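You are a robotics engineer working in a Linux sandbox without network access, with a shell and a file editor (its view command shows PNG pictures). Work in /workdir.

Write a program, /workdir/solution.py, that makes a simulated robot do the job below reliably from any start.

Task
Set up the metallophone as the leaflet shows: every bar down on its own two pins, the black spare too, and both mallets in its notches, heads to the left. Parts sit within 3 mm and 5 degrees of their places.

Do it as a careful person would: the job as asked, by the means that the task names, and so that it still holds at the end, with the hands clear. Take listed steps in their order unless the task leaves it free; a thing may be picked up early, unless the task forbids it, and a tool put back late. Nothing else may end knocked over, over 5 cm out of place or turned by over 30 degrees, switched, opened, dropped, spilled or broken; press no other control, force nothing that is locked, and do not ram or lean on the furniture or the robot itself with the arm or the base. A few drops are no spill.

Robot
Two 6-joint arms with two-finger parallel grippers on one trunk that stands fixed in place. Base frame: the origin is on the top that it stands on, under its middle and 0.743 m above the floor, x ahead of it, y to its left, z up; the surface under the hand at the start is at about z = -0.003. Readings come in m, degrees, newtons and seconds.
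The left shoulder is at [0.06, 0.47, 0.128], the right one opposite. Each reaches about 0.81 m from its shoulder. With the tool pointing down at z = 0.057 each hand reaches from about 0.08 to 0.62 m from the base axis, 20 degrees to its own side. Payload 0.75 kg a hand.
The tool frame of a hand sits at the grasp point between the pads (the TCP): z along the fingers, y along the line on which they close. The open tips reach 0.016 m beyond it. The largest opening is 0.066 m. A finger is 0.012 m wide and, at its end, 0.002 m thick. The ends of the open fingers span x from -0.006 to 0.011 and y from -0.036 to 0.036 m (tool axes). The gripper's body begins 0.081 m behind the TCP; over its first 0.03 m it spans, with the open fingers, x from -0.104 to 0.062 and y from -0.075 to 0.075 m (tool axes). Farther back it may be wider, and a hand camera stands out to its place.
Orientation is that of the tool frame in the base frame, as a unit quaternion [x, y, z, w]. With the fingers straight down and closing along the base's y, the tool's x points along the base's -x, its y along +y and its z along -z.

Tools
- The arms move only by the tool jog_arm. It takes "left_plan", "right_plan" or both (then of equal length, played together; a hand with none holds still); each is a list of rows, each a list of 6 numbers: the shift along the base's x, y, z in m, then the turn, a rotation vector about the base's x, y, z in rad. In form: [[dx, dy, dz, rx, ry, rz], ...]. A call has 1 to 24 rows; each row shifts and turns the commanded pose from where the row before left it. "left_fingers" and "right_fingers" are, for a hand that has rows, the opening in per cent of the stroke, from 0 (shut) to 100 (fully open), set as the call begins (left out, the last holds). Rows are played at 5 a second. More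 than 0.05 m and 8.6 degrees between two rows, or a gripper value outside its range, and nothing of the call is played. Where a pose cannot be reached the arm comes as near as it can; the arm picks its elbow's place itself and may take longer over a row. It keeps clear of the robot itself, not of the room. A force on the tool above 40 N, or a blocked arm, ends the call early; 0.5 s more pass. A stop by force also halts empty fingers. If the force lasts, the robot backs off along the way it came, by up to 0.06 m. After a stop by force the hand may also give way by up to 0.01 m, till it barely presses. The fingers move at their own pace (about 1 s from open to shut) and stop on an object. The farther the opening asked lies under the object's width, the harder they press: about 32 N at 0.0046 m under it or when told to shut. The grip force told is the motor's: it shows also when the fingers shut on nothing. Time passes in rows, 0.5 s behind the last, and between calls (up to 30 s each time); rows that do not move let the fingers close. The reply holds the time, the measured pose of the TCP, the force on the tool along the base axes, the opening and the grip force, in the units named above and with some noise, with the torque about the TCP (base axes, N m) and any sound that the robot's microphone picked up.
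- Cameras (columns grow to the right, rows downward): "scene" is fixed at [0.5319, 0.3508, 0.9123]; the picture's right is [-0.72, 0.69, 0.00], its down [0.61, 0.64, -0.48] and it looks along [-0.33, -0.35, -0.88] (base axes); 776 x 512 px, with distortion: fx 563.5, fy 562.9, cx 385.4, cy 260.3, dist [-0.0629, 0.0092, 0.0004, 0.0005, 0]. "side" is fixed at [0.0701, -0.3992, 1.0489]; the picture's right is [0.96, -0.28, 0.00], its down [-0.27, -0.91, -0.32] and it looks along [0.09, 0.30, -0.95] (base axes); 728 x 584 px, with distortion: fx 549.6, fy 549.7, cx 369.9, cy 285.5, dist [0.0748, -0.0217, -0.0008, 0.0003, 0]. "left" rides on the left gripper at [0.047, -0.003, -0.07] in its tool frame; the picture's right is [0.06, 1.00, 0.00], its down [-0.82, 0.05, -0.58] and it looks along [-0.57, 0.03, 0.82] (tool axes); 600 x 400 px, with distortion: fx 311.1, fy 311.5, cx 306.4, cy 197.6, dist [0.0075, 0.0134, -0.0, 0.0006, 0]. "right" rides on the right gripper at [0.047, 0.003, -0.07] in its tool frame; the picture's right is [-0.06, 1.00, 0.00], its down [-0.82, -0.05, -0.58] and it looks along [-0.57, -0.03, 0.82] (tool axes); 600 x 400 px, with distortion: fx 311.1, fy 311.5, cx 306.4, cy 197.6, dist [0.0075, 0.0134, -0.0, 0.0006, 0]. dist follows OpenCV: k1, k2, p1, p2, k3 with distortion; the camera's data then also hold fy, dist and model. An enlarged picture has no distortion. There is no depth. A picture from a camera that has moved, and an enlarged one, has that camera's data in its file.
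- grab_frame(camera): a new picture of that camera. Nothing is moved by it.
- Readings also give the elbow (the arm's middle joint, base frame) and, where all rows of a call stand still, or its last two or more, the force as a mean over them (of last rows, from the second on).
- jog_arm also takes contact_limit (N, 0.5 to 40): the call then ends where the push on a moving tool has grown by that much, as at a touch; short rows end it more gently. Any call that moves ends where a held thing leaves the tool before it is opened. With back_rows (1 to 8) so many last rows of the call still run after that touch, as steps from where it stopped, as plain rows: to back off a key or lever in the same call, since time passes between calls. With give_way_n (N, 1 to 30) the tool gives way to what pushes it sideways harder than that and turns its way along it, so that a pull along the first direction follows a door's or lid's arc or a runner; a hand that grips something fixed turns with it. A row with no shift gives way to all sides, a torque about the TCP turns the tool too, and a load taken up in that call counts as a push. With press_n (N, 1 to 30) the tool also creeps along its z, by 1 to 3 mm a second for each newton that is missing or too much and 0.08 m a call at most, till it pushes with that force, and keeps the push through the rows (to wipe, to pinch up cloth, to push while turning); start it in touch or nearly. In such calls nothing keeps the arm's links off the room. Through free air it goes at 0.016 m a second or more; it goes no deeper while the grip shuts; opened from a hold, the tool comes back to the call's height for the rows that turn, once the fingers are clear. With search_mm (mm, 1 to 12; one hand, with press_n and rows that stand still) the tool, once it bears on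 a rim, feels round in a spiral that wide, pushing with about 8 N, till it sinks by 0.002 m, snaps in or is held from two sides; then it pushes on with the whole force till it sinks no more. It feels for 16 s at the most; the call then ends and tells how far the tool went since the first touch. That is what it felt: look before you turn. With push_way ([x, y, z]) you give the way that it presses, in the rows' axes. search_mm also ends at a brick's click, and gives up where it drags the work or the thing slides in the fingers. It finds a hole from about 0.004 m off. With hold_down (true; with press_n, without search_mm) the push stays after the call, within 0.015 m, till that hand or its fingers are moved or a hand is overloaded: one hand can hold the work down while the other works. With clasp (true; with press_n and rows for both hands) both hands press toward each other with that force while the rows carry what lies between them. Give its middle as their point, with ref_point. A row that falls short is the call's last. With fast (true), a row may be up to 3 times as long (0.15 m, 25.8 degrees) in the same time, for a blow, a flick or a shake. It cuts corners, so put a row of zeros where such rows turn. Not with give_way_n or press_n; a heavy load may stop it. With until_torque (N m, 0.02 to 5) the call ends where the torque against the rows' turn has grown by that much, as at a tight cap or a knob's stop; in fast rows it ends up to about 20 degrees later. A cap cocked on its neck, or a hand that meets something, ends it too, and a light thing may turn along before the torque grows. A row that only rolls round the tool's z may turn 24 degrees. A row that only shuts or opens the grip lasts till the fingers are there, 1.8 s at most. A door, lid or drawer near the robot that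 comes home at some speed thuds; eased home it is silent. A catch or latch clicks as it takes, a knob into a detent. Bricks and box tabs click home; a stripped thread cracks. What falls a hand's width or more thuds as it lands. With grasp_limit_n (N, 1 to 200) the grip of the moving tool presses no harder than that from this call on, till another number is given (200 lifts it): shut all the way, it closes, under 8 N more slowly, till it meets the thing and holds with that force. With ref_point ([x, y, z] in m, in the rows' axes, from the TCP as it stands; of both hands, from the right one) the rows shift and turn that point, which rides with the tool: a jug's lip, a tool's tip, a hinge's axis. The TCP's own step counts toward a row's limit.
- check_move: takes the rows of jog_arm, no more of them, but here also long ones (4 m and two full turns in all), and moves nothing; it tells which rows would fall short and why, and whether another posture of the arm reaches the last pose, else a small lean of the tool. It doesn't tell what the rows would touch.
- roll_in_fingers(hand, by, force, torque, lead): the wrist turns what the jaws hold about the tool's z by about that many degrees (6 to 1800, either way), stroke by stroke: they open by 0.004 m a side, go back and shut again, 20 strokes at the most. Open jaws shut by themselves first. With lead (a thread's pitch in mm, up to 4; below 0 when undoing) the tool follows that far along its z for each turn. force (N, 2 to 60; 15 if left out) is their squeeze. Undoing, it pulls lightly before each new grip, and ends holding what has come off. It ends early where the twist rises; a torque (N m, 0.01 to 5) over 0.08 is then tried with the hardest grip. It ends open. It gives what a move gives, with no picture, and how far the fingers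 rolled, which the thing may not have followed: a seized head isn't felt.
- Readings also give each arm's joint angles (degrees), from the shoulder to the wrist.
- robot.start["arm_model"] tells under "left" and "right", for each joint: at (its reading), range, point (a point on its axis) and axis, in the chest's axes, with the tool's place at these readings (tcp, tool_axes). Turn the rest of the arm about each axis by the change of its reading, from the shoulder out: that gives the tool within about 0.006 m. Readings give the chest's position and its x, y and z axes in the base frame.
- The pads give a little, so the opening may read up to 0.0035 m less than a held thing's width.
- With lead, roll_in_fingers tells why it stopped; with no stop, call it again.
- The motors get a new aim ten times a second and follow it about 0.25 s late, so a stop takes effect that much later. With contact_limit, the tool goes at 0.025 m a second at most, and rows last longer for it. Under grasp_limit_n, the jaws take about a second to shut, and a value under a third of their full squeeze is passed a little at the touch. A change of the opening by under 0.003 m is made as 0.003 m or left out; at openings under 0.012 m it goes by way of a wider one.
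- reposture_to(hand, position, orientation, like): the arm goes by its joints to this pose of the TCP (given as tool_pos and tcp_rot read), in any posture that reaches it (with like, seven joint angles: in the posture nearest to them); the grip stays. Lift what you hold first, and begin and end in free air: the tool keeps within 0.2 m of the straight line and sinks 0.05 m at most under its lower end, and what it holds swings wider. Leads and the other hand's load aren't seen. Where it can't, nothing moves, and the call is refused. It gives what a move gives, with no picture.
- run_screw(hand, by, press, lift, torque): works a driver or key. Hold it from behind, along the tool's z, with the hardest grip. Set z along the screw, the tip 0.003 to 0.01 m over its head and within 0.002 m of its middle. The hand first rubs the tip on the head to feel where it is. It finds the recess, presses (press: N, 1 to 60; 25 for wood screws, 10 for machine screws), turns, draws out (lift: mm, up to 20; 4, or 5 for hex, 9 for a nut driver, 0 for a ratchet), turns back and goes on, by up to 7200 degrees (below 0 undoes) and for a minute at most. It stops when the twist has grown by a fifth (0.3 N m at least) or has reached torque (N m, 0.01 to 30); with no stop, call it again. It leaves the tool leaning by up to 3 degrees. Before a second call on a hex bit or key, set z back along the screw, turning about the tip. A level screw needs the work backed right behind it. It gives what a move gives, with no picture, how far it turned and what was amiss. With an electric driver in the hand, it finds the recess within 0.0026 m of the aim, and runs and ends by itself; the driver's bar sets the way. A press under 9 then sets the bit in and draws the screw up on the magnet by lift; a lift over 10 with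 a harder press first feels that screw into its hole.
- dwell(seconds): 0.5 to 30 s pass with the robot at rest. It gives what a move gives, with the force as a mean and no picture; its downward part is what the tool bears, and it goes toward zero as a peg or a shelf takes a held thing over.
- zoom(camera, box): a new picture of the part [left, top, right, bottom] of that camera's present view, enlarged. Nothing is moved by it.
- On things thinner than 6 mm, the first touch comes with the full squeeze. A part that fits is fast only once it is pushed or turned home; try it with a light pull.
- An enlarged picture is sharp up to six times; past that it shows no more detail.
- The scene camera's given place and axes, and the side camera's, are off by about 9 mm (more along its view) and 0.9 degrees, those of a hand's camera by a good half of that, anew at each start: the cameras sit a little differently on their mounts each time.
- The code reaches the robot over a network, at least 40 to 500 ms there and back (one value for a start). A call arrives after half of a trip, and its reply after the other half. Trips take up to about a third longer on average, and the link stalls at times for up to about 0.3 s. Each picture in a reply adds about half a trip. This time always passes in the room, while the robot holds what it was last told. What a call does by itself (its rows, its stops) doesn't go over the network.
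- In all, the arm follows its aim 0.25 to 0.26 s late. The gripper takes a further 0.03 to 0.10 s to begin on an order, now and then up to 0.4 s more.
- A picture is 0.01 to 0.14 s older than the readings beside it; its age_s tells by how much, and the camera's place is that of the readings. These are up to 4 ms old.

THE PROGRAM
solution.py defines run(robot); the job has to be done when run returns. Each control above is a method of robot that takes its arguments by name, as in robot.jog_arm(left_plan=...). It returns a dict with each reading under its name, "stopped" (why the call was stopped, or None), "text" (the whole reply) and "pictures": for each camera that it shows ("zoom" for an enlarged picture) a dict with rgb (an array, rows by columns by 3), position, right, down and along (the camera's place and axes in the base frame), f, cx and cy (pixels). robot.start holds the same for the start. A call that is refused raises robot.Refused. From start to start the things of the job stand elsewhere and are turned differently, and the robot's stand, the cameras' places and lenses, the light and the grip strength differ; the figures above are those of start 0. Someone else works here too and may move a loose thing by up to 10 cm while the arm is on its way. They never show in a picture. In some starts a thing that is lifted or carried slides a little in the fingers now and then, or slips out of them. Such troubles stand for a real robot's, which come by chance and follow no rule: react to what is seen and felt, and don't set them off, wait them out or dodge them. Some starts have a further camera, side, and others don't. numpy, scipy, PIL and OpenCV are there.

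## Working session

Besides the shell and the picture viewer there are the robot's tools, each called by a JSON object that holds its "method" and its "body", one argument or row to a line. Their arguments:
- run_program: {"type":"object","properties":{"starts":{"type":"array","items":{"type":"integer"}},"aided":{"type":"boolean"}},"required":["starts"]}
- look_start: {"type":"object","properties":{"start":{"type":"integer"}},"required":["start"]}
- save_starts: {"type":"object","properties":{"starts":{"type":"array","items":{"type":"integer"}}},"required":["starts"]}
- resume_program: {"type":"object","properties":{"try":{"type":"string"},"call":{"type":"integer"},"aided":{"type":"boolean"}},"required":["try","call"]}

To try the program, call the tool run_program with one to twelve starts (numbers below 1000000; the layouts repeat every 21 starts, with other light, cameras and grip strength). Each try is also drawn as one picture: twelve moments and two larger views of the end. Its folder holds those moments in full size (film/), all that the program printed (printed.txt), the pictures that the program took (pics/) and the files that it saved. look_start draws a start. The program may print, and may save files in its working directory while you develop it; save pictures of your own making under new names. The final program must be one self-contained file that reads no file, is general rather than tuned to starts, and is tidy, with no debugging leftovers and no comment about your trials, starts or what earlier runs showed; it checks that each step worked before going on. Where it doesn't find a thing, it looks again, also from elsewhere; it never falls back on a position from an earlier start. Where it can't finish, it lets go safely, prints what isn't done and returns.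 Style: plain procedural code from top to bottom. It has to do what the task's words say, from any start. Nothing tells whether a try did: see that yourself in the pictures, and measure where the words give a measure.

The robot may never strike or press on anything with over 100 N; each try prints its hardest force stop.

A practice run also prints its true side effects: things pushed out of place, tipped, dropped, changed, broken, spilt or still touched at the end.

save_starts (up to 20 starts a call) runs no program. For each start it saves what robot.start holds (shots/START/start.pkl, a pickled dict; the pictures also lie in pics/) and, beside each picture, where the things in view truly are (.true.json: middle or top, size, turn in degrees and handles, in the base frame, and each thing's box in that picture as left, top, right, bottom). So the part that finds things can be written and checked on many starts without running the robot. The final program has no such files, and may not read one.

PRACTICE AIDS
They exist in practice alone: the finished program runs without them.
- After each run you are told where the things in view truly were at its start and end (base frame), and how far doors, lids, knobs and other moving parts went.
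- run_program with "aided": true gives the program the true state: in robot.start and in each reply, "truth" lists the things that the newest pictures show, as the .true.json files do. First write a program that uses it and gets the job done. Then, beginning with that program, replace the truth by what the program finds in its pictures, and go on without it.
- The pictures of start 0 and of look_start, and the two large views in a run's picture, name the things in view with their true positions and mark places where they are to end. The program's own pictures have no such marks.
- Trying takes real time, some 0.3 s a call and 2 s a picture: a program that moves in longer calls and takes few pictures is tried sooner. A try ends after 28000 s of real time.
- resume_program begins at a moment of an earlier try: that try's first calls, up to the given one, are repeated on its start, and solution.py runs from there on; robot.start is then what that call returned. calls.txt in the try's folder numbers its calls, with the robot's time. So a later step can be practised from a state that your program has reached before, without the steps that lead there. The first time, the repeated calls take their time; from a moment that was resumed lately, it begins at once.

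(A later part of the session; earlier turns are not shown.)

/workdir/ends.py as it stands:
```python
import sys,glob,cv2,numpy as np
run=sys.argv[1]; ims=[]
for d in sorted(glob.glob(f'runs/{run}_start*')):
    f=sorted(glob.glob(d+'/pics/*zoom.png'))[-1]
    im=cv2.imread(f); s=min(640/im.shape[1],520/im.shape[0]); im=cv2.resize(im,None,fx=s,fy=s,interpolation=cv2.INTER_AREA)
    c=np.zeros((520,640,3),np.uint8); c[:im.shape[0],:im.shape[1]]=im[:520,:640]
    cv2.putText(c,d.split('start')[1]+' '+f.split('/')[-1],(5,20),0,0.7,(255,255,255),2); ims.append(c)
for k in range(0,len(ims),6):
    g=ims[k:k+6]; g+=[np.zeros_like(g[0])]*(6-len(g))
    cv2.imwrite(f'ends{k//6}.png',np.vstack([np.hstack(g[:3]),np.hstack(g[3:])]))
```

```bash
cd /workdir && sed -n '1280,2012p' runs/050_start179/trace.txt | grep -i -E "mallet|centre|review|note_seat|rest" | grep -v -E " bar" | cut -c1-170 | head -90; sed -n 1,72p src/z_debug.py | grep -n -E "note_seat|rest" | cut -c1-260
```

```text
 522 1303.0     seat? first mallet True [-0.8  1.6 -0.1 -1.2  1.6  0. ]
 522 1303.0  advance ======== second mallet
 524 1308.8    spot h 17 s-mallet:1.00
 524 1308.8    seat? second mallet False [-327.8  -50.2  -10.3 -348.1  -51.6   -5.6]
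 548 1360.0     seat? second mallet True [ 0.2  1.5 -0.1 -0.9  1.5  0. ]
 548 1360.0     seat? first mallet True [-1.   1.9 -0.  -1.6  1.9  0. ]
 549 1365.7  review
 568 1418.6  advance ======== first mallet
 572 1436.1    seat? first mallet True [-0.8  2.  -0.1 -1.2  2.   0. ]
 572 1436.1  centre ======== first mallet
 591 1474.6    spot h 30 f-mallet:0.95 s-mallet:0.88
 591 1474.6    seat? first mallet False [-0.6 -1.5 -0.1 -1.2 -1.6  4.8]
 591 1474.6  advance ======== first mallet
 593 1479.6    seat? first mallet True [-0.6  0.4 -0.  -1.1  0.4 -0. ]
 593 1479.6  advance ======== second mallet
 595 1484.3    seat? second mallet True [ 0.2  1.9 -0.1 -0.7  1.9  0. ]
 595 1484.3    seat? first mallet True [-0.6  0.3 -0.  -1.1  0.3  0. ]
 595 1484.3  centre ======== second mallet
 614 1524.5    seat? second mallet True [-0.9 -2.5  0.  -1.2 -2.5 -0. ]
 614 1524.5    seat? first mallet True [-0.7  0.4 -0.  -1.   0.4  0. ]
 615 1531.1  review
 634 1585.6  advance ======== first mallet
 638 1603.2    seat? first mallet True [-0.7  0.3 -0.  -1.1  0.3  0. ]
 638 1603.2  advance ======== second mallet
 640 1607.8    seat? second mallet True [-0.8 -2.6  0.  -1.2 -2.6 -0. ]
 640 1607.8    seat? first mallet True [-0.7  0.3 -0.  -1.2  0.3  0. ]
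 640 1607.8  centre ======== second mallet
 660 1649.2    seat? second mallet True [ 0.2 -1.7  0.  -1.  -1.7  0. ]
 660 1649.2    seat? first mallet True [-0.7  0.2 -0.  -1.2  0.2  0. ]
 661 1655.8  review
 680 1709.6  advance ======== first mallet
 684 1727.1    seat? first mallet True [-0.6  0.4 -0.  -1.1  0.4  0. ]
 684 1727.1  advance ======== second mallet
 686 1731.9    seat? second mallet True [ 0.3 -1.7  0.  -1.  -1.7 -0. ]
 686 1731.9    seat? first mallet True [-0.6  0.3 -0.  -1.2  0.3  0. ]
 686 1731.9  centre ======== second mallet
 705 1771.7    seat? second mallet True [-0.8 -0.1 -0.1 -1.2 -0.1  0. ]
 705 1771.7    seat? first mallet True [-0.6  0.3 -0.  -1.1  0.3  0. ]
 706 1778.2  review
 725 1832.2  advance ======== first mallet
 729 1850.0    seat? first mallet True [-0.6  0.3 -0.  -1.1  0.3  0. ]
 729 1850.0  advance ======== second mallet
 731 1854.8    seat? second mallet True [-0.8  0.  -0.  -1.2 -0.   0. ]
 731 1854.8    seat? first mallet True [-0.6  0.4 -0.  -1.1  0.4  0. ]
56:_wrap('inspect', lambda o, job, part, m: tr('at', part.T[:3, 3] / MM, 'yaw %.1f tilt %.1f roll %.0f' % (yaw_of(level(part.T)) / DEG, np.degrees(np.arcsin(part.T[2, 1])), np.degrees(np.arctan2(-part.T[2, 0], part.T[2, 2]))), 'SEATED' if part.rest is not None
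57:_wrap('note_seat', lambda o, job, part, T: tr('seat?', part.name, o, ((moved(inv(job.frame @ part.seat) @ T, part.keys) - part.keys) / MM).ravel()), False)
71:            parts=[{k: getattr(p, k) for k in ('T', 'score', 'rest', 'ruled_out', 'missed', 'strayed_from', 'face_down')} for p in job.parts],
```

View /workdir/ends0.png

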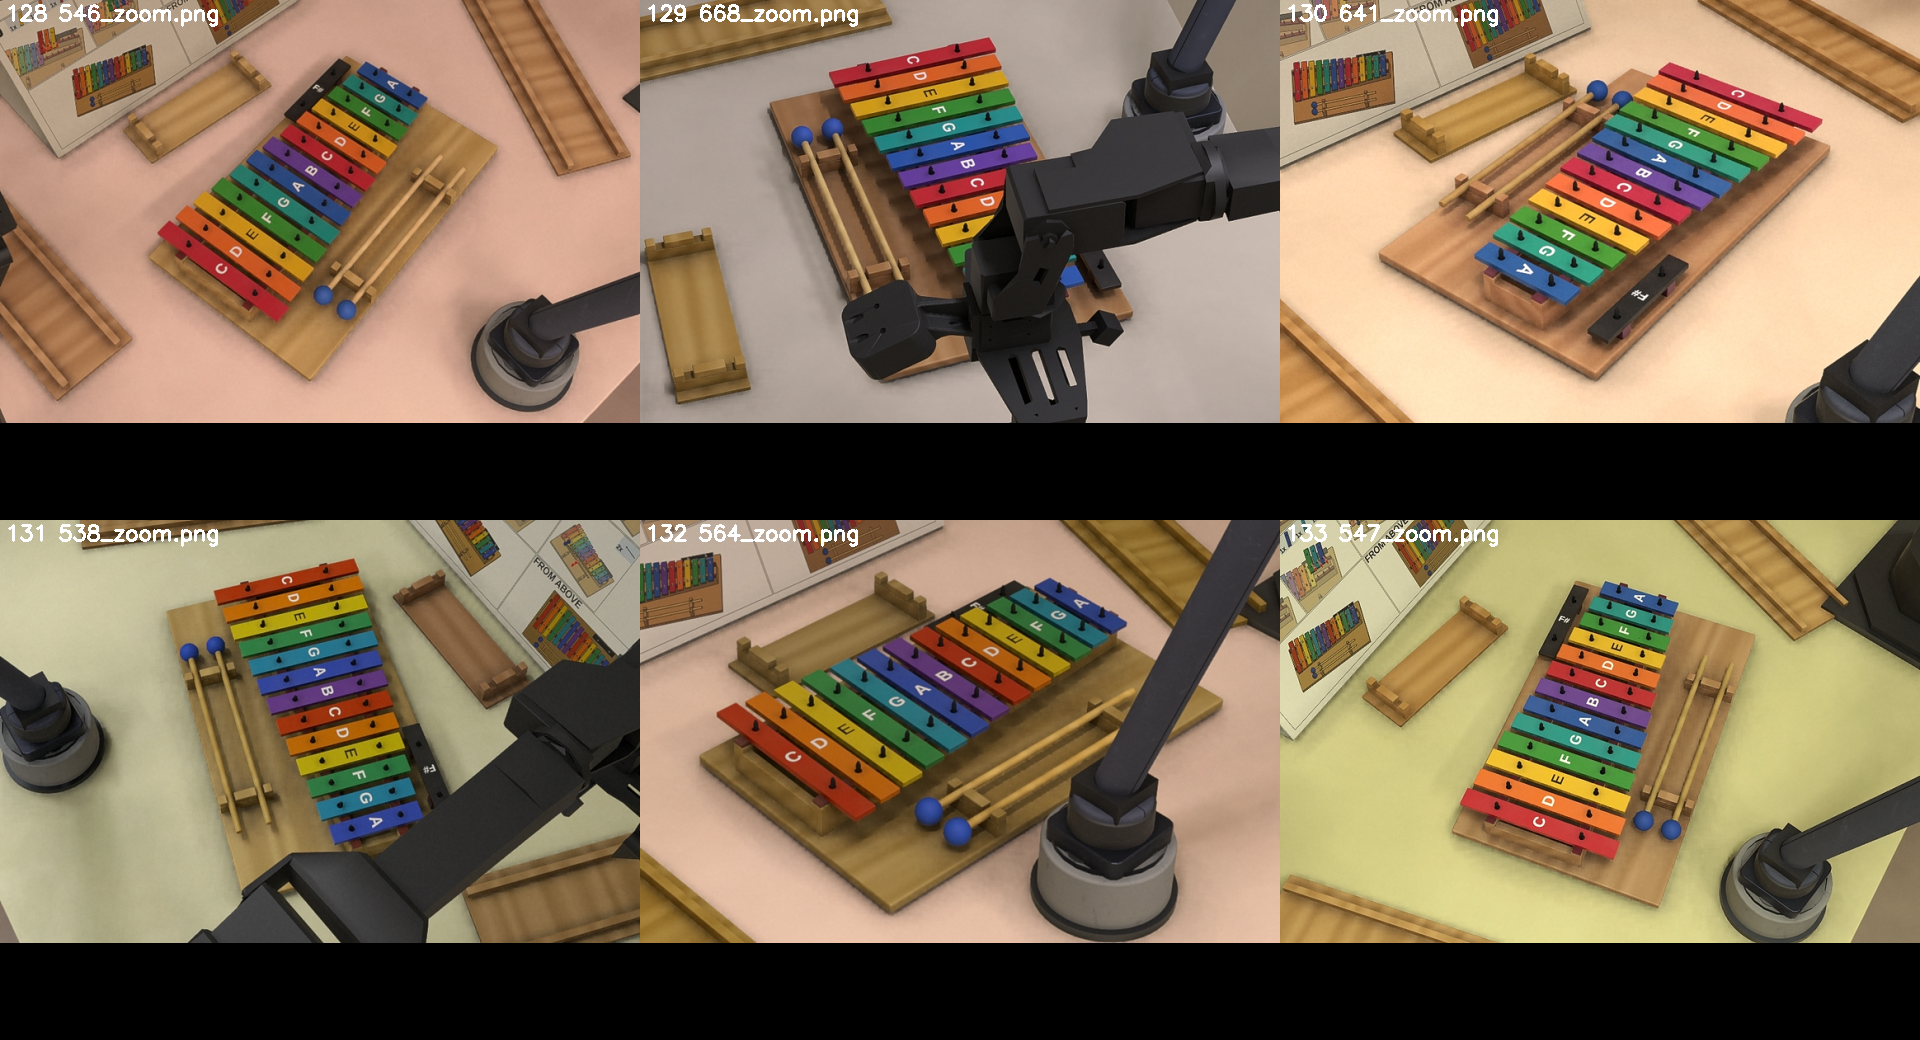

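View /workdir/ends1.png

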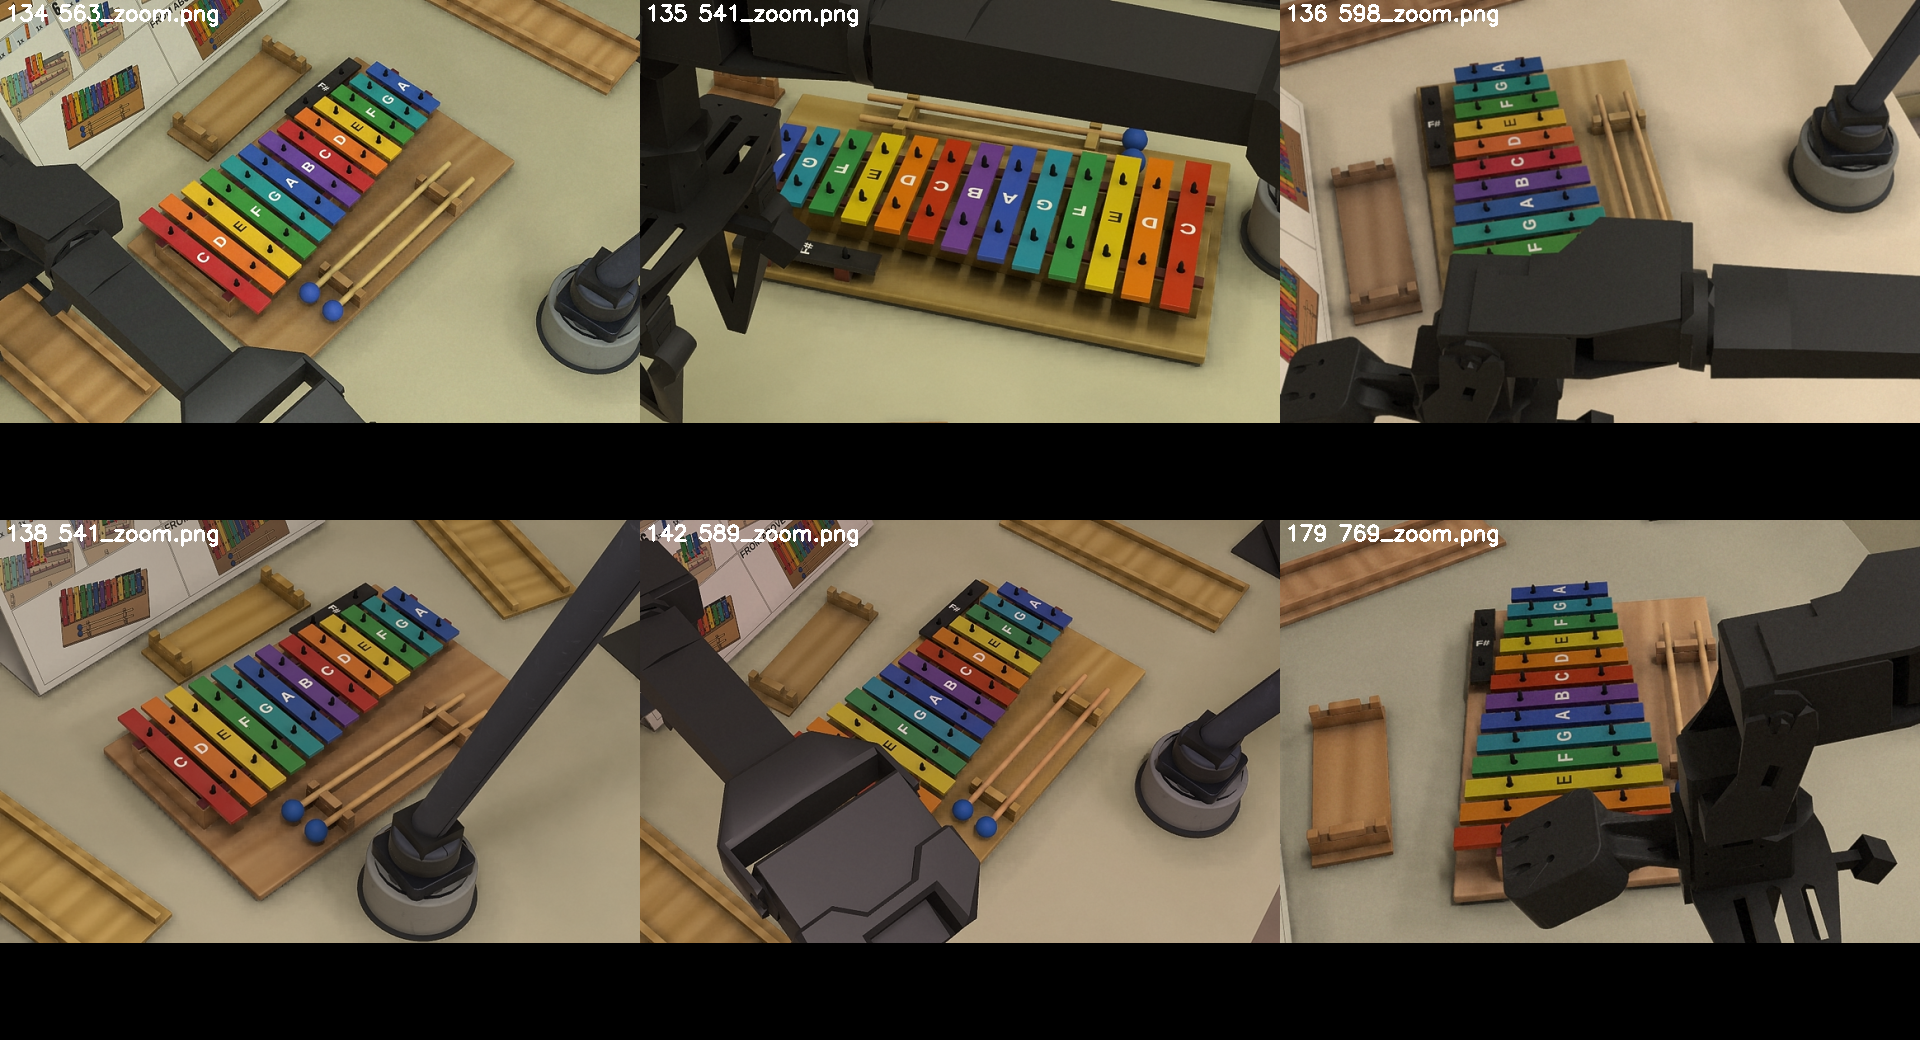

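{"method": "run_program", "body": {
  "starts": [139,140,141,143,144,145,146,149,150,151,152,153]
}}

```text
start 139: the program ran to its end; ended at 1103 s after 510 calls; force stops 0; side effects: none; picture: runs/051_start139/film.png
truly, at the start (base frame, m): metallophone frame middle [0.279, -0.034, 0.022], turned -75.0 degrees; long red bar middle [0.19, 0.283, 0.012], turned 11.0 degrees; long orange bar middle [0.338, -0.372, 0.012], turned 25.0 degrees; long yellow bar middle [0.322, 0.31, 0.012], turned 11.0 degrees; long green bar middle [0.501, -0.296, 0.012], turned 25.0 degrees; long teal bar middle [0.102, 0.265, 0.012], turned 11.0 degrees; long blue bar middle [0.419, -0.334, 0.012], turned 25.0 degrees; long purple bar middle [0.366, 0.319, 0.012], turned 11.0 degrees; short red bar middle [0.46, -0.315, 0.012], turned 25.0 degrees; short orange bar middle [0.234, 0.292, 0.012], turned 11.0 degrees; short yellow bar middle [0.297, -0.392, 0.012], turned 25.0 degrees; short green bar middle [0.541, -0.277, 0.012], turned 25.0 degrees; short teal bar middle [0.146, 0.274, 0.012], turned 11.0 degrees; short blue bar middle [0.424, -0.431, -0.001], turned -135.0 degrees; spare black bar middle [0.278, 0.301, 0.012], turned 11.0 degrees; ball mallet middle [0.44, -0.021, 0.014], turned -78.0 degrees
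truly, at the end (base frame, m): metallophone frame middle [0.279, -0.034, 0.022], turned -75.0 degrees; long red bar middle [0.264, 0.13, 0.04], turned -75.0 degrees; long orange bar middle [0.269, 0.104, 0.04], turned -75.0 degrees; long yellow bar middle [0.277, 0.078, 0.04], turned -75.0 degrees; long green bar middle [0.284, 0.052, 0.04], turned -75.0 degrees; long teal bar middle [0.29, 0.026, 0.04], turned -75.0 degrees; long blue bar middle [0.298, 0.0, 0.04], turned -75.0 degrees; long purple bar middle [0.305, -0.026, 0.04], turned -75.0 degrees; short red bar middle [0.312, -0.053, 0.04], turned -75.0 degrees; short orange bar middle [0.318, -0.078, 0.04], turned -75.0 degrees; short yellow bar middle [0.326, -0.104, 0.04], turned -75.0 degrees; short green bar middle [0.333, -0.132, 0.04], turned -75.0 degrees; short teal bar middle [0.339, -0.157, 0.04], turned -75.0 degrees; short blue bar middle [0.346, -0.183, 0.04], turned -75.0 degrees; spare black bar middle [0.407, -0.116, 0.02], turned -165.0 degrees; ball mallet middle [0.208, -0.054, 0.021], turned -75.0 degrees
The metallophone is set up.

start 140: the program ran to its end; ended at 1100 s after 501 calls; force stops 0; side effects: none; picture: runs/051_start140/film.png
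truly, at the start (base frame, m): metallophone frame middle [0.256, -0.08, 0.019], turned -73.0 degrees; long red bar middle [0.275, 0.254, 0.009], turned 22.0 degrees; long orange bar middle [0.345, -0.387, 0.009], turned 10.0 degrees; long yellow bar middle [0.401, 0.304, 0.009], turned 22.0 degrees; long green bar middle [0.523, -0.355, 0.009], turned 10.0 degrees; long teal bar middle [0.192, 0.22, 0.009], turned 22.0 degrees; long blue bar middle [0.434, -0.371, 0.009], turned 10.0 degrees; long purple bar middle [0.442, 0.32, 0.009], turned 22.0 degrees; short red bar middle [0.478, -0.363, 0.009], turned 10.0 degrees; short orange bar middle [0.317, 0.27, 0.009], turned 22.0 degrees; short yellow bar middle [0.301, -0.394, 0.009], turned 10.0 degrees; short green bar middle [0.567, -0.348, 0.009], turned 10.0 degrees; short teal bar middle [0.233, 0.237, 0.009], turned 22.0 degrees; short blue bar middle [0.39, -0.379, 0.009], turned 10.0 degrees; spare black bar middle [0.359, 0.287, 0.009], turned 22.0 degrees; ball mallet middle [0.471, -0.103, 0.011], turned -77.0 degrees
truly, at the end (base frame, m): metallophone frame middle [0.256, -0.08, 0.019], turned -73.0 degrees; long red bar middle [0.234, 0.084, 0.037], turned -73.0 degrees; long orange bar middle [0.242, 0.058, 0.037], turned -73.0 degrees; long yellow bar middle [0.252, 0.031, 0.037], turned -73.0 degrees; long green bar middle [0.259, 0.007, 0.037], turned -73.0 degrees; long teal bar middle [0.267, -0.02, 0.037], turned -74.0 degrees; long blue bar middle [0.275, -0.047, 0.037], turned -73.0 degrees; long purple bar middle [0.282, -0.071, 0.037], turned -74.0 degrees; short red bar middle [0.289, -0.099, 0.037], turned -73.0 degrees; short orange bar middle [0.297, -0.124, 0.037], turned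 -73.0 degrees; short yellow bar middle [0.306, -0.148, 0.037], turned -73.0 degrees; short green bar middle [0.313, -0.175, 0.037], turned -73.0 degrees; short teal bar middle [0.321, -0.201, 0.037], turned -74.0 degrees; short blue bar middle [0.328, -0.228, 0.037], turned -73.0 degrees; spare black bar middle [0.388, -0.157, 0.017], turned -163.0 degrees; ball mallet middle [0.156, -0.11, 0.018], turned -73.0 degrees
The metallophone is set up.

start 141: the program ran to its end; ended at 1466 s after 659 calls; force stops 0; side effects: none; picture: runs/051_start141/film.png
truly, at the start (base frame, m): metallophone frame middle [0.269, -0.062, 0.026], turned 97.0 degrees; long red bar middle [0.398, 0.305, 0.016], turned 10.0 degrees; long orange bar middle [0.399, -0.34, 0.016], turned 10.0 degrees; long yellow bar middle [0.531, 0.328, 0.016], turned 10.0 degrees; long green bar middle [0.576, -0.308, 0.016], turned 10.0 degrees; long teal bar middle [0.31, 0.29, 0.016], turned 10.0 degrees; long blue bar middle [0.487, -0.324, 0.016], turned 10.0 degrees; long purple bar middle [0.576, 0.335, 0.016], turned 10.0 degrees; short red bar middle [0.531, -0.316, 0.016], turned 10.0 degrees; short orange bar middle [0.443, 0.313, 0.016], turned 10.0 degrees; short yellow bar middle [0.354, -0.347, 0.016], turned 10.0 degrees; short green bar middle [0.62, -0.3, 0.016], turned 10.0 degrees; short teal bar middle [0.354, 0.298, 0.016], turned 10.0 degrees; short blue bar middle [0.443, -0.332, 0.016], turned 10.0 degrees; spare black bar middle [0.487, 0.32, 0.016], turned 10.0 degrees; ball mallet middle [0.486, -0.095, 0.019], turned -91.0 degrees
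truly, at the end (base frame, m): metallophone frame middle [0.269, -0.062, 0.026], turned 97.0 degrees; long red bar middle [0.26, -0.227, 0.044], turned 97.0 degrees; long orange bar middle [0.257, -0.199, 0.044], turned 97.0 degrees; long yellow bar middle [0.254, -0.173, 0.044], turned 96.0 degrees; long green bar middle [0.252, -0.146, 0.044], turned 97.0 degrees; long teal bar middle [0.249, -0.12, 0.044], turned 97.0 degrees; long blue bar middle [0.245, -0.093, 0.044], turned 97.0 degrees; long purple bar middle [0.242, -0.066, 0.044], turned 97.0 degrees; short red bar middle [0.239, -0.039, 0.044], turned 97.0 degrees; short orange bar middle [0.237, -0.012, 0.044], turned 97.0 degrees; short yellow bar middle [0.232, 0.015, 0.044], turned 96.0 degrees; short green bar middle [0.23, 0.042, 0.044], turned 96.0 degrees; short teal bar middle [0.226, 0.068, 0.044], turned 97.0 degrees; short blue bar middle [0.224, 0.096, 0.044], turned 97.0 degrees; spare black bar middle [0.152, 0.038, 0.024], turned 7.0 degrees; ball mallet middle [0.373, -0.049, 0.026], turned 97.0 degrees
Setback: the frame is not where it was
Setback: the frame is not where it was
Setback: the frame is not where it was
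Setback: the frame is not where it was
The metallophone is set up.

start 143: the program ran to its end; ended at 1331 s after 595 calls; force stops 0; side effects: none; picture: runs/051_start143/film.png
truly, at the start (base frame, m): metallophone frame middle [0.248, 0.067, 0.025], turned -89.0 degrees; long red bar middle [0.282, 0.376, 0.014], turned -3.0 degrees; long orange bar middle [0.17, -0.228, 0.014], turned -12.0 degrees; long yellow bar middle [0.417, 0.369, 0.014], turned -3.0 degrees; long green bar middle [0.346, -0.266, 0.014], turned -12.0 degrees; long teal bar middle [0.192, 0.38, 0.014], turned -3.0 degrees; long blue bar middle [0.258, -0.247, 0.014], turned -12.0 degrees; long purple bar middle [0.462, 0.366, 0.014], turned -3.0 degrees; short red bar middle [0.302, -0.256, 0.014], turned -12.0 degrees; short orange bar middle [0.327, 0.373, 0.014], turned -3.0 degrees; short yellow bar middle [0.126, -0.219, 0.014], turned -12.0 degrees; short green bar middle [0.39, -0.275, 0.014], turned -12.0 degrees; short teal bar middle [0.237, 0.378, 0.014], turned -3.0 degrees; short blue bar middle [0.22, -0.284, 0.013], turned 165.0 degrees; spare black bar middle [0.372, 0.371, 0.014], turned -3.0 degrees; ball mallet middle [0.443, 0.015, 0.017], turned -82.0 degrees
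truly, at the end (base frame, m): metallophone frame middle [0.248, 0.068, 0.025], turned -89.0 degrees; long red bar middle [0.272, 0.23, 0.042], turned -89.0 degrees; long orange bar middle [0.271, 0.204, 0.042], turned -89.0 degrees; long yellow bar middle [0.274, 0.177, 0.042], turned -89.0 degrees; long green bar middle [0.272, 0.15, 0.042], turned -89.0 degrees; long teal bar middle [0.273, 0.123, 0.042], turned -89.0 degrees; long blue bar middle [0.274, 0.096, 0.042], turned -89.0 degrees; long purple bar middle [0.275, 0.07, 0.042], turned -89.0 degrees; short red bar middle [0.275, 0.042, 0.042], turned -89.0 degrees; short orange bar middle [0.276, 0.016, 0.042], turned -89.0 degrees; short yellow bar middle [0.278, -0.011, 0.042], turned -89.0 degrees; short green bar middle [0.279, -0.038, 0.042], turned -89.0 degrees; short teal bar middle [0.279, -0.065, 0.042], turned -89.0 degrees; short blue bar middle [0.28, -0.093, 0.042], turned -88.0 degrees; spare black bar middle [0.354, -0.042, 0.022], turned -179.0 degrees; ball mallet middle [0.145, 0.064, 0.024], turned -89.0 degrees
The metallophone is set up.

start 144: the program ran to its end; ended at 1182 s after 541 calls; force stops 0; side effects: none; picture: runs/051_start144/film.png
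truly, at the start (base frame, m): metallophone frame middle [0.243, -0.021, 0.025], turned -88.0 degrees; long red bar middle [0.17, 0.314, 0.015], turned 19.0 degrees; long orange bar middle [0.392, -0.32, 0.015], turned 11.0 degrees; long yellow bar middle [0.297, 0.358, 0.015], turned 19.0 degrees; long green bar middle [0.569, -0.286, 0.015], turned 11.0 degrees; long teal bar middle [0.085, 0.284, 0.015], turned 19.0 degrees; long blue bar middle [0.48, -0.303, 0.015], turned 11.0 degrees; long purple bar middle [0.34, 0.373, 0.015], turned 19.0 degrees; short red bar middle [0.525, -0.295, 0.015], turned 11.0 degrees; short orange bar middle [0.212, 0.328, 0.015], turned 19.0 degrees; short yellow bar middle [0.348, -0.329, 0.015], turned 11.0 degrees; short green bar middle [0.613, -0.278, 0.015], turned 11.0 degrees; short teal bar middle [0.127, 0.299, 0.015], turned 19.0 degrees; short blue bar middle [0.436, -0.312, 0.015], turned 11.0 degrees; spare black bar middle [0.255, 0.343, 0.015], turned 19.0 degrees; ball mallet middle [0.432, -0.035, 0.017], turned -81.0 degrees
truly, at the end (base frame, m): metallophone frame middle [0.243, -0.021, 0.025], turned -88.0 degrees; long red bar middle [0.264, 0.141, 0.043], turned -88.0 degrees; long orange bar middle [0.266, 0.116, 0.043], turned -88.0 degrees; long yellow bar middle [0.266, 0.088, 0.043], turned -89.0 degrees; long green bar middle [0.266, 0.062, 0.043], turned -88.0 degrees; long teal bar middle [0.267, 0.034, 0.043], turned -89.0 degrees; long blue bar middle [0.27, 0.007, 0.043], turned -88.0 degrees; long purple bar middle [0.27, -0.019, 0.043], turned -88.0 degrees; short red bar middle [0.271, -0.046, 0.043], turned -88.0 degrees; short orange bar middle [0.271, -0.073, 0.043], turned -88.0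 degrees; short yellow bar middle [0.273, -0.101, 0.043], turned -88.0 degrees; short green bar middle [0.273, -0.128, 0.043], turned -88.0 degrees; short teal bar middle [0.274, -0.154, 0.043], turned -88.0 degrees; short blue bar middle [0.275, -0.183, 0.043], turned -87.0 degrees; spare black bar middle [0.349, -0.129, 0.023], turned -178.0 degrees; ball mallet middle [0.17, -0.023, 0.024], turned -88.0 degrees
Setback: the right arm was stopped: stopped in row 5 (right hand): the held thing left the tool; the commanded pose is now the measured one
Setback: the right arm was stopped: stopped in row 7 (right hand): the held thing left the tool; the commanded pose is now the measured one
The metallophone is set up.

start 145: the program ran to its end; ended at 1280 s after 582 calls; force stops 0; side effects: none; picture: runs/051_start145/film.png
truly, at the start (base frame, m): metallophone frame middle [0.228, -0.076, 0.021], turned -90.0 degrees; long red bar middle [0.18, 0.281, 0.01], turned -8.0 degrees; long orange bar middle [0.244, -0.457, 0.01], turned 24.0 degrees; long yellow bar middle [0.314, 0.263, 0.01], turned -8.0 degrees; long green bar middle [0.409, -0.384, 0.01], turned 24.0 degrees; long teal bar middle [0.091, 0.293, 0.01], turned -8.0 degrees; long blue bar middle [0.327, -0.421, 0.01], turned 24.0 degrees; long purple bar middle [0.358, 0.257, 0.01], turned -8.0 degrees; short red bar middle [0.368, -0.402, 0.01], turned 24.0 degrees; short orange bar middle [0.225, 0.275, 0.01], turned -8.0 degrees; short yellow bar middle [0.203, -0.476, 0.01], turned 24.0 degrees; short green bar middle [0.45, -0.366, 0.01], turned 24.0 degrees; short teal bar middle [0.135, 0.287, 0.01], turned -8.0 degrees; short blue bar middle [0.331, -0.521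, -0.003], turned 13.0 degrees; spare black bar middle [0.269, 0.269, 0.01], turned -8.0 degrees; ball mallet middle [0.399, -0.111, 0.013], turned -83.0 degrees
truly, at the end (base frame, m): metallophone frame middle [0.228, -0.075, 0.021], turned -90.0 degrees; long red bar middle [0.257, 0.088, 0.038], turned -90.0 degrees; long orange bar middle [0.255, 0.061, 0.038], turned -90.0 degrees; long yellow bar middle [0.254, 0.034, 0.038], turned -90.0 degrees; long green bar middle [0.254, 0.007, 0.038], turned -90.0 degrees; long teal bar middle [0.254, -0.02, 0.038], turned -90.0 degrees; long blue bar middle [0.255, -0.048, 0.038], turned -92.0 degrees; long purple bar middle [0.254, -0.074, 0.038], turned -90.0 degrees; short red bar middle [0.255, -0.102, 0.038], turned -90.0 degrees; short orange bar middle [0.255, -0.128, 0.038], turned -90.0 degrees; short yellow bar middle [0.254, -0.155, 0.038], turned -90.0 degrees; short green bar middle [0.256, -0.182, 0.038], turned -90.0 degrees; short teal bar middle [0.255, -0.209, 0.038], turned -90.0 degrees; short blue bar middle [0.256, -0.238, 0.038], turned -90.0 degrees; spare black bar middle [0.331, -0.187, 0.018], turned 180.0 degrees; ball mallet middle [0.155, -0.075, 0.02], turned -90.0 degrees
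Setback: the right arm was stopped: stopped in row 1 (right hand): the held thing left the tool; the commanded pose is now the measured one
The metallophone is set up.

start 146: the program ran to its end; ended at 1063 s after 495 calls; force stops 0; side effects: none; picture: runs/051_start146/film.png
truly, at the start (base frame, m): metallophone frame middle [0.211, -0.027, 0.02], turned -75.0 degrees; long red bar middle [0.065, 0.263, 0.01], turned 27.0 degrees; long orange bar middle [0.315, -0.32, 0.01], turned 7.0 degrees; long yellow bar middle [0.185, 0.326, 0.01], turned 27.0 degrees; long green bar middle [0.494, -0.298, 0.01], turned 7.0 degrees; long teal bar middle [-0.014, 0.222, 0.01], turned 27.0 degrees; long blue bar middle [0.405, -0.309, 0.01], turned 7.0 degrees; long purple bar middle [0.225, 0.346, 0.01], turned 27.0 degrees; short red bar middle [0.449, -0.304, 0.01], turned 7.0 degrees; short orange bar middle [0.105, 0.284, 0.01], turned 27.0 degrees; short yellow bar middle [0.271, -0.325, 0.01], turned 7.0 degrees; short green bar middle [0.539, -0.293, 0.01], turned 7.0 degrees; short teal bar middle [0.025, 0.243, 0.01], turned 27.0 degrees; short blue bar middle [0.36, -0.314, 0.01], turned 7.0 degrees; spare black bar middle [0.145, 0.305, 0.01], turned 27.0 degrees; ball mallet middle [0.352, 0.112, 0.013], turned -75.0 degrees
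truly, at the end (base frame, m): metallophone frame middle [0.211, -0.027, 0.02], turned -75.0 degrees; long red bar middle [0.196, 0.138, 0.038], turned -75.0 degrees; long orange bar middle [0.201, 0.112, 0.038], turned -75.0 degrees; long yellow bar middle [0.209, 0.086, 0.038], turned -75.0 degrees; long green bar middle [0.216, 0.059, 0.038], turned -75.0 degrees; long teal bar middle [0.224, 0.033, 0.038], turned -76.0 degrees; long blue bar middle [0.231, 0.007, 0.038], turned -76.0 degrees; long purple bar middle [0.237, -0.019, 0.038], turned -75.0 degrees; short red bar middle [0.244, -0.045, 0.038], turned -75.0 degrees; short orange bar middle [0.25, -0.071, 0.038], turned -75.0 degrees; short yellow bar middle [0.257, -0.097, 0.038], turned -75.0 degrees; short green bar middle [0.265, -0.124, 0.038], turned -75.0 degrees; short teal bar middle [0.273, -0.149, 0.038], turned -75.0 degrees; short blue bar middle [0.28, -0.176, 0.038], turned -75.0 degrees; spare black bar middle [0.341, -0.107, 0.018], turned -165.0 degrees; ball mallet middle [0.111, -0.053, 0.02], turned -75.0 degrees
The metallophone is set up.

start 149: the program ran to its end; ended at 1086 s after 474 calls; force stops 0; side effects: none; picture: runs/051_start149/film.png
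truly, at the start (base frame, m): metallophone frame middle [0.282, 0.036, 0.025], turned -77.0 degrees; long red bar middle [0.392, 0.374, 0.014], turned 5.0 degrees; long orange bar middle [0.182, -0.278, 0.014], turned -22.0 degrees; long yellow bar middle [0.526, 0.386, 0.014], turned 5.0 degrees; long green bar middle [0.349, -0.345, 0.014], turned -22.0 degrees; long teal bar middle [0.302, 0.366, 0.014], turned 5.0 degrees; long blue bar middle [0.266, -0.311, 0.014], turned -22.0 degrees; long purple bar middle [0.571, 0.39, 0.014], turned 5.0 degrees; short red bar middle [0.308, -0.328, 0.014], turned -22.0 degrees; short orange bar middle [0.437, 0.378, 0.014], turned 5.0 degrees; short yellow bar middle [0.14, -0.262, 0.014], turned -22.0 degrees; short green bar middle [0.391, -0.361, 0.014], turned -22.0 degrees; short teal bar middle [0.347, 0.37, 0.014], turned 5.0 degrees; short blue bar middle [0.258, -0.253, 0.011], turned 165.0 degrees; spare black bar middle [0.481, 0.382, 0.014], turned 5.0 degrees; ball mallet middle [0.481, 0.08, 0.017], turned -88.0 degrees
truly, at the end (base frame, m): metallophone frame middle [0.282, 0.036, 0.025], turned -77.0 degrees; long red bar middle [0.272, 0.2, 0.042], turned -77.0 degrees; long orange bar middle [0.278, 0.174, 0.042], turned -77.0 degrees; long yellow bar middle [0.285, 0.148, 0.042], turned -77.0 degrees; long green bar middle [0.289, 0.122, 0.042], turned -77.0 degrees; long teal bar middle [0.296, 0.096, 0.042], turned -77.0 degrees; long blue bar middle [0.303, 0.069, 0.042], turned -78.0 degrees; long purple bar middle [0.308, 0.043, 0.042], turned -77.0 degrees; short red bar middle [0.313, 0.016, 0.042], turned -77.0 degrees; short orange bar middle [0.32, -0.01, 0.042], turned -77.0 degrees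; short yellow bar middle [0.327, -0.036, 0.042], turned -77.0 degrees; short green bar middle [0.333, -0.064, 0.042], turned -77.0 degrees; short teal bar middle [0.339, -0.089, 0.042], turned -77.0 degrees; short blue bar middle [0.346, -0.115, 0.042], turned -76.0 degrees; spare black bar middle [0.409, -0.049, 0.022], turned -167.0 degrees; ball mallet middle [0.211, 0.019, 0.024], turned -77.0 degrees
The metallophone is set up.

start 150: the program ran to its end; ended at 1144 s after 515 calls; force stops 0; side effects: none; picture: runs/051_start150/film.png
truly, at the start (base frame, m): metallophone frame middle [0.244, 0.012, 0.02], turned 91.0 degrees; long red bar middle [0.415, 0.34, 0.01], turned 12.0 degrees; long orange bar middle [0.273, -0.321, 0.01], turned 3.0 degrees; long yellow bar middle [0.547, 0.369, 0.01], turned 12.0 degrees; long green bar middle [0.453, -0.313, 0.01], turned 3.0 degrees; long teal bar middle [0.327, 0.321, 0.01], turned 12.0 degrees; long blue bar middle [0.363, -0.317, 0.01], turned 3.0 degrees; long purple bar middle [0.591, 0.379, 0.01], turned 12.0 degrees; short red bar middle [0.408, -0.315, 0.01], turned 3.0 degrees; short orange bar middle [0.459, 0.35, 0.01], turned 12.0 degrees; short yellow bar middle [0.228, -0.323, 0.01], turned 3.0 degrees; short green bar middle [0.498, -0.311, 0.01], turned 3.0 degrees; short teal bar middle [0.371, 0.33, 0.01], turned 12.0 degrees; short blue bar middle [0.345, -0.406, -0.003], turned 17.0 degrees; spare black bar middle [0.503, 0.359, 0.01], turned 12.0 degrees; ball mallet middle [0.482, 0.081, 0.013], turned -93.0 degrees
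truly, at the end (base frame, m): metallophone frame middle [0.244, 0.012, 0.02], turned 91.0 degrees; long red bar middle [0.218, -0.15, 0.038], turned 91.0 degrees; long orange bar middle [0.218, -0.125, 0.038], turned 91.0 degrees; long yellow bar middle [0.219, -0.098, 0.038], turned 91.0 degrees; long green bar middle [0.217, -0.07, 0.038], turned 91.0 degrees; long teal bar middle [0.216, -0.044, 0.038], turned 91.0 degrees; long blue bar middle [0.218, -0.016, 0.038], turned 91.0 degrees; long purple bar middle [0.216, 0.01, 0.038], turned 91.0 degrees; short red bar middle [0.215, 0.038, 0.038], turned 90.0 degrees; short orange bar middle [0.215, 0.064, 0.038], turned 91.0 degrees; short yellow bar middle [0.215, 0.092, 0.038], turned 91.0 degrees; short green bar middle [0.214, 0.118, 0.038], turned 91.0 degrees; short teal bar middle [0.214, 0.146, 0.038], turned 90.0 degrees; short blue bar middle [0.214, 0.174, 0.038], turned 91.0 degrees; spare black bar middle [0.139, 0.123, 0.018], turned 0.0 degrees; ball mallet middle [0.317, 0.014, 0.02], turned 91.0 degrees
The metallophone is set up.

start 151: the program ran to its end; ended at 1219 s after 550 calls; force stops 0; side effects: none; picture: runs/051_start151/film.png
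truly, at the start (base frame, m): metallophone frame middle [0.341, -0.079, 0.024], turned 103.0 degrees; long red bar middle [0.259, 0.265, 0.013], turned 4.0 degrees; long orange bar middle [0.321, -0.441, 0.013], turned -4.0 degrees; long yellow bar middle [0.394, 0.274, 0.013], turned 4.0 degrees; long green bar middle [0.501, -0.453, 0.013], turned -4.0 degrees; long teal bar middle [0.169, 0.259, 0.013], turned 4.0 degrees; long blue bar middle [0.411, -0.447, 0.013], turned -4.0 degrees; long purple bar middle [0.439, 0.276, 0.013], turned 4.0 degrees; short red bar middle [0.456, -0.45, 0.013], turned -4.0 degrees; short orange bar middle [0.304, 0.268, 0.013], turned 4.0 degrees; short yellow bar middle [0.276, -0.438, 0.013], turned -4.0 degrees; short green bar middle [0.546, -0.456, 0.013], turned -4.0 degrees; short teal bar middle [0.214, 0.262, 0.013], turned 4.0 degrees; short blue bar middle [0.366, -0.444, 0.013], turned -4.0 degrees; spare black bar middle [0.349, 0.271, 0.013], turned 4.0 degrees; ball mallet middle [0.522, -0.074, 0.016], turned -88.0 degrees
truly, at the end (base frame, m): metallophone frame middle [0.341, -0.079, 0.024], turned 103.0 degrees; long red bar middle [0.35, -0.244, 0.041], turned 103.0 degrees; long orange bar middle [0.345, -0.217, 0.041], turned 103.0 degrees; long yellow bar middle [0.338, -0.191, 0.041], turned 103.0 degrees; long green bar middle [0.332, -0.164, 0.041], turned 103.0 degrees; long teal bar middle [0.326, -0.138, 0.041], turned 103.0 degrees; long blue bar middle [0.32, -0.112, 0.041], turned 103.0 degrees; long purple bar middle [0.314, -0.085, 0.041], turned 104.0 degrees; short red bar middle [0.308, -0.059, 0.041], turned 104.0 degrees; short orange bar middle [0.302, -0.033, 0.041], turned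 103.0 degrees; short yellow bar middle [0.296, -0.007, 0.041], turned 103.0 degrees; short green bar middle [0.29, 0.019, 0.041], turned 103.0 degrees; short teal bar middle [0.284, 0.046, 0.041], turned 103.0 degrees; short blue bar middle [0.278, 0.074, 0.041], turned 103.0 degrees; spare black bar middle [0.215, 0.008, 0.021], turned 13.0 degrees; ball mallet middle [0.411, -0.061, 0.023], turned 103.0 degrees
The metallophone is set up.

start 152: the program ran to its end; ended at 1247 s after 583 calls; force stops 0; side effects: none; picture: runs/051_start152/film.png
truly, at the start (base frame, m): metallophone frame middle [0.249, -0.121, 0.023], turned -106.0 degrees; long red bar middle [0.274, 0.247, 0.012], turned -23.0 degrees; long orange bar middle [0.325, -0.436, 0.012], turned -17.0 degrees; long yellow bar middle [0.398, 0.194, 0.012], turned -23.0 degrees; long green bar middle [0.497, -0.489, 0.012], turned -17.0 degrees; long teal bar middle [0.191, 0.282, 0.012], turned -23.0 degrees; long blue bar middle [0.411, -0.462, 0.012], turned -17.0 degrees; long purple bar middle [0.439, 0.177, 0.012], turned -23.0 degrees; short red bar middle [0.454, -0.475, 0.012], turned -17.0 degrees; short orange bar middle [0.315, 0.23, 0.012], turned -23.0 degrees; short yellow bar middle [0.282, -0.422, 0.012], turned -17.0 degrees; short green bar middle [0.54, -0.502, 0.012], turned -17.0 degrees; short teal bar middle [0.232, 0.265, 0.012], turned -23.0 degrees; short blue bar middle [0.368, -0.449, 0.012], turned -17.0 degrees; spare black bar middle [0.357, 0.212, 0.012], turned -23.0 degrees; ball mallet middle [0.45, -0.121, 0.015], turned -91.0 degrees
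truly, at the end (base frame, m): metallophone frame middle [0.249, -0.121, 0.023], turned -106.0 degrees; long red bar middle [0.321, 0.027, 0.04], turned -107.0 degrees; long orange bar middle [0.313, 0.002, 0.04], turned -106.0 degrees; long yellow bar middle [0.305, -0.025, 0.04], turned -107.0 degrees; long green bar middle [0.298, -0.05, 0.04], turned -106.0 degrees; long teal bar middle [0.291, -0.076, 0.04], turned -106.0 degrees; long blue bar middle [0.282, -0.102, 0.04], turned -106.0 degrees; long purple bar middle [0.274, -0.127, 0.04], turned -106.0 degrees; short red bar middle [0.267, -0.154, 0.04], turned -106.0 degrees; short orange bar middle [0.261, -0.18, 0.04], turned -106.0 degrees; short yellow bar middle [0.253, -0.206, 0.04], turned -106.0 degrees; short green bar middle [0.245, -0.232, 0.04], turned -106.0 degrees; short teal bar middle [0.236, -0.257, 0.04], turned -106.0 degrees; short blue bar middle [0.228, -0.284, 0.04], turned -107.0 degrees; spare black bar middle [0.317, -0.258, 0.02], turned 164.0 degrees; ball mallet middle [0.178, -0.101, 0.022], turned -106.0 degrees
Setback: the left arm was stopped: stopped in row 8 (left hand): the held thing left the tool; the commanded pose is now the measured one
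Setback: the left arm was stopped: stopped in row 4 (left hand): the held thing left the tool; the commanded pose is now the measured one
Setback: the left arm was stopped: stopped in row 8 (left hand): the held thing left the tool; the commanded pose is now the measured one
Setback: the left arm was stopped: stopped in row 8 (left hand): the held thing left the tool; the commanded pose is now the measured one
The metallophone is set up.

start 153: the program ran to its end; ended at 1111 s after 504 calls; force stops 0; side effects: none; picture: runs/051_start153/film.png
truly, at the start (base frame, m): metallophone frame middle [0.2, -0.058, 0.022], turned -92.0 degrees; long red bar middle [0.152, 0.277, 0.011], turned 0.0 degrees; long orange bar middle [0.21, -0.369, 0.011], turned -19.0 degrees; long yellow bar middle [0.287, 0.277, 0.011], turned 0.0 degrees; long green bar middle [0.38, -0.426, 0.011], turned -19.0 degrees; long teal bar middle [0.062, 0.278, 0.011], turned 0.0 degrees; long blue bar middle [0.295, -0.398, 0.011], turned -19.0 degrees; long purple bar middle [0.332, 0.277, 0.011], turned 0.0 degrees; short red bar middle [0.338, -0.412, 0.011], turned -19.0 degrees; short orange bar middle [0.197, 0.277, 0.011], turned 0.0 degrees; short yellow bar middle [0.167, -0.354, 0.011], turned -19.0 degrees; short green bar middle [0.423, -0.441, 0.011], turned -19.0 degrees; short teal bar middle [0.107, 0.278, 0.011], turned 0.0 degrees; short blue bar middle [0.252, -0.383, 0.011], turned -19.0 degrees; spare black bar middle [0.242, 0.277, 0.011], turned 0.0 degrees; ball mallet middle [0.362, -0.063, 0.014], turned -92.0 degrees
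truly, at the end (base frame, m): metallophone frame middle [0.2, -0.058, 0.022], turned -92.0 degrees; long red bar middle [0.233, 0.103, 0.039], turned -92.0 degrees; long orange bar middle [0.231, 0.077, 0.039], turned -92.0 degrees; long yellow bar middle [0.231, 0.05, 0.039], turned -93.0 degrees; long green bar middle [0.23, 0.023, 0.039], turned -92.0 degrees; long teal bar middle [0.229, -0.004, 0.039], turned -92.0 degrees; long blue bar middle [0.227, -0.031, 0.039], turned -93.0 degrees; long purple bar middle [0.227, -0.058, 0.039], turned -92.0 degrees; short red bar middle [0.226, -0.085, 0.039], turned -91.0 degrees; short orange bar middle [0.225, -0.112, 0.039], turned -92.0 degrees; short yellow bar middle [0.225, -0.139, 0.039], turned -92.0 degrees; short green bar middle [0.225, -0.166, 0.039], turned -92.0 degrees; short teal bar middle [0.222, -0.193, 0.039], turned -92.0 degrees; short blue bar middle [0.221, -0.221, 0.039], turned -92.0 degrees; spare black bar middle [0.3, -0.173, 0.019], turned 178.0 degrees; ball mallet middle [0.097, -0.055, 0.021], turned -92.0 degrees
The metallophone is set up.
```

```bash
cd /workdir && python3 ends.py 051 && ls -la ends0.png ends1.png && cmp solution.py old/final_049.py && echo same && ls
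```

```text
-rw-r--r-- 1 agent agent 2776787 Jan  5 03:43 ends0.png
-rw-r--r-- 1 agent agent 2507029 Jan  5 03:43 ends1.png
same
al.py
al0.txt
ba.py
build.py
camfix18.npy
dev.py
dr.py
ds.py
e1.py
e2.py
e3.py
e4.py
e5.py
e6.py
e7.py
e8.py
e9.py
ed.py
ends.py
ends0.png
ends1.png
err12.pkl
exp1.py
exp2.py
explib.py
f0.txt
f1.txt
false.txt
fe.npy
fe.py
ff.py
ims0.pkl
ims1.pkl
letters.pkl
lf.py
m0.png
m1.png
ma.py
mont.py
mp.py
mv.py
noside.py
o0.txt
o1.txt
o2.txt
old
pics
pv.pkl
pv.py
pv2.py
roll_22.pkl
roll_35.pkl
runs
rv.py
shots
sm.sh
solution.py
src
start0
t1.py
t10.py
t11.py
t116.py
t12.py
t13.py
t14.py
t15.py
t16.py
t17.py
t18.py
t19.py
t2.py
t20.py
t21.py
t22.py
t23.py
t24.py
t25.py
t3.py
t30.py
t31.py
t32.py
t33.py
t34.py
t35.py
t36.py
t37.py
t38.py
t4.py
t40.py
t41.py
t42.py
t43.py
t44.py
t45.py
t46.py
t47.py
t48.py
t49.py
t5.py
t50.py
t51.py
t52.py
t53.py
t54.py
t55.py
t56.py
t57.py
t58.py
t59.py
t6.py
t60.py
t61.py
t62.py
t63.py
t64.py
t65.py
t66.py
t67.py
t68.py
t69.py
t7.py
t8.py
t9.py
tab.py
tfalse.py
tr.sh
tri.py
truecams.pkl
tt.py
vw.py
x_drop.py
x_flip.py
x_mis.py
```

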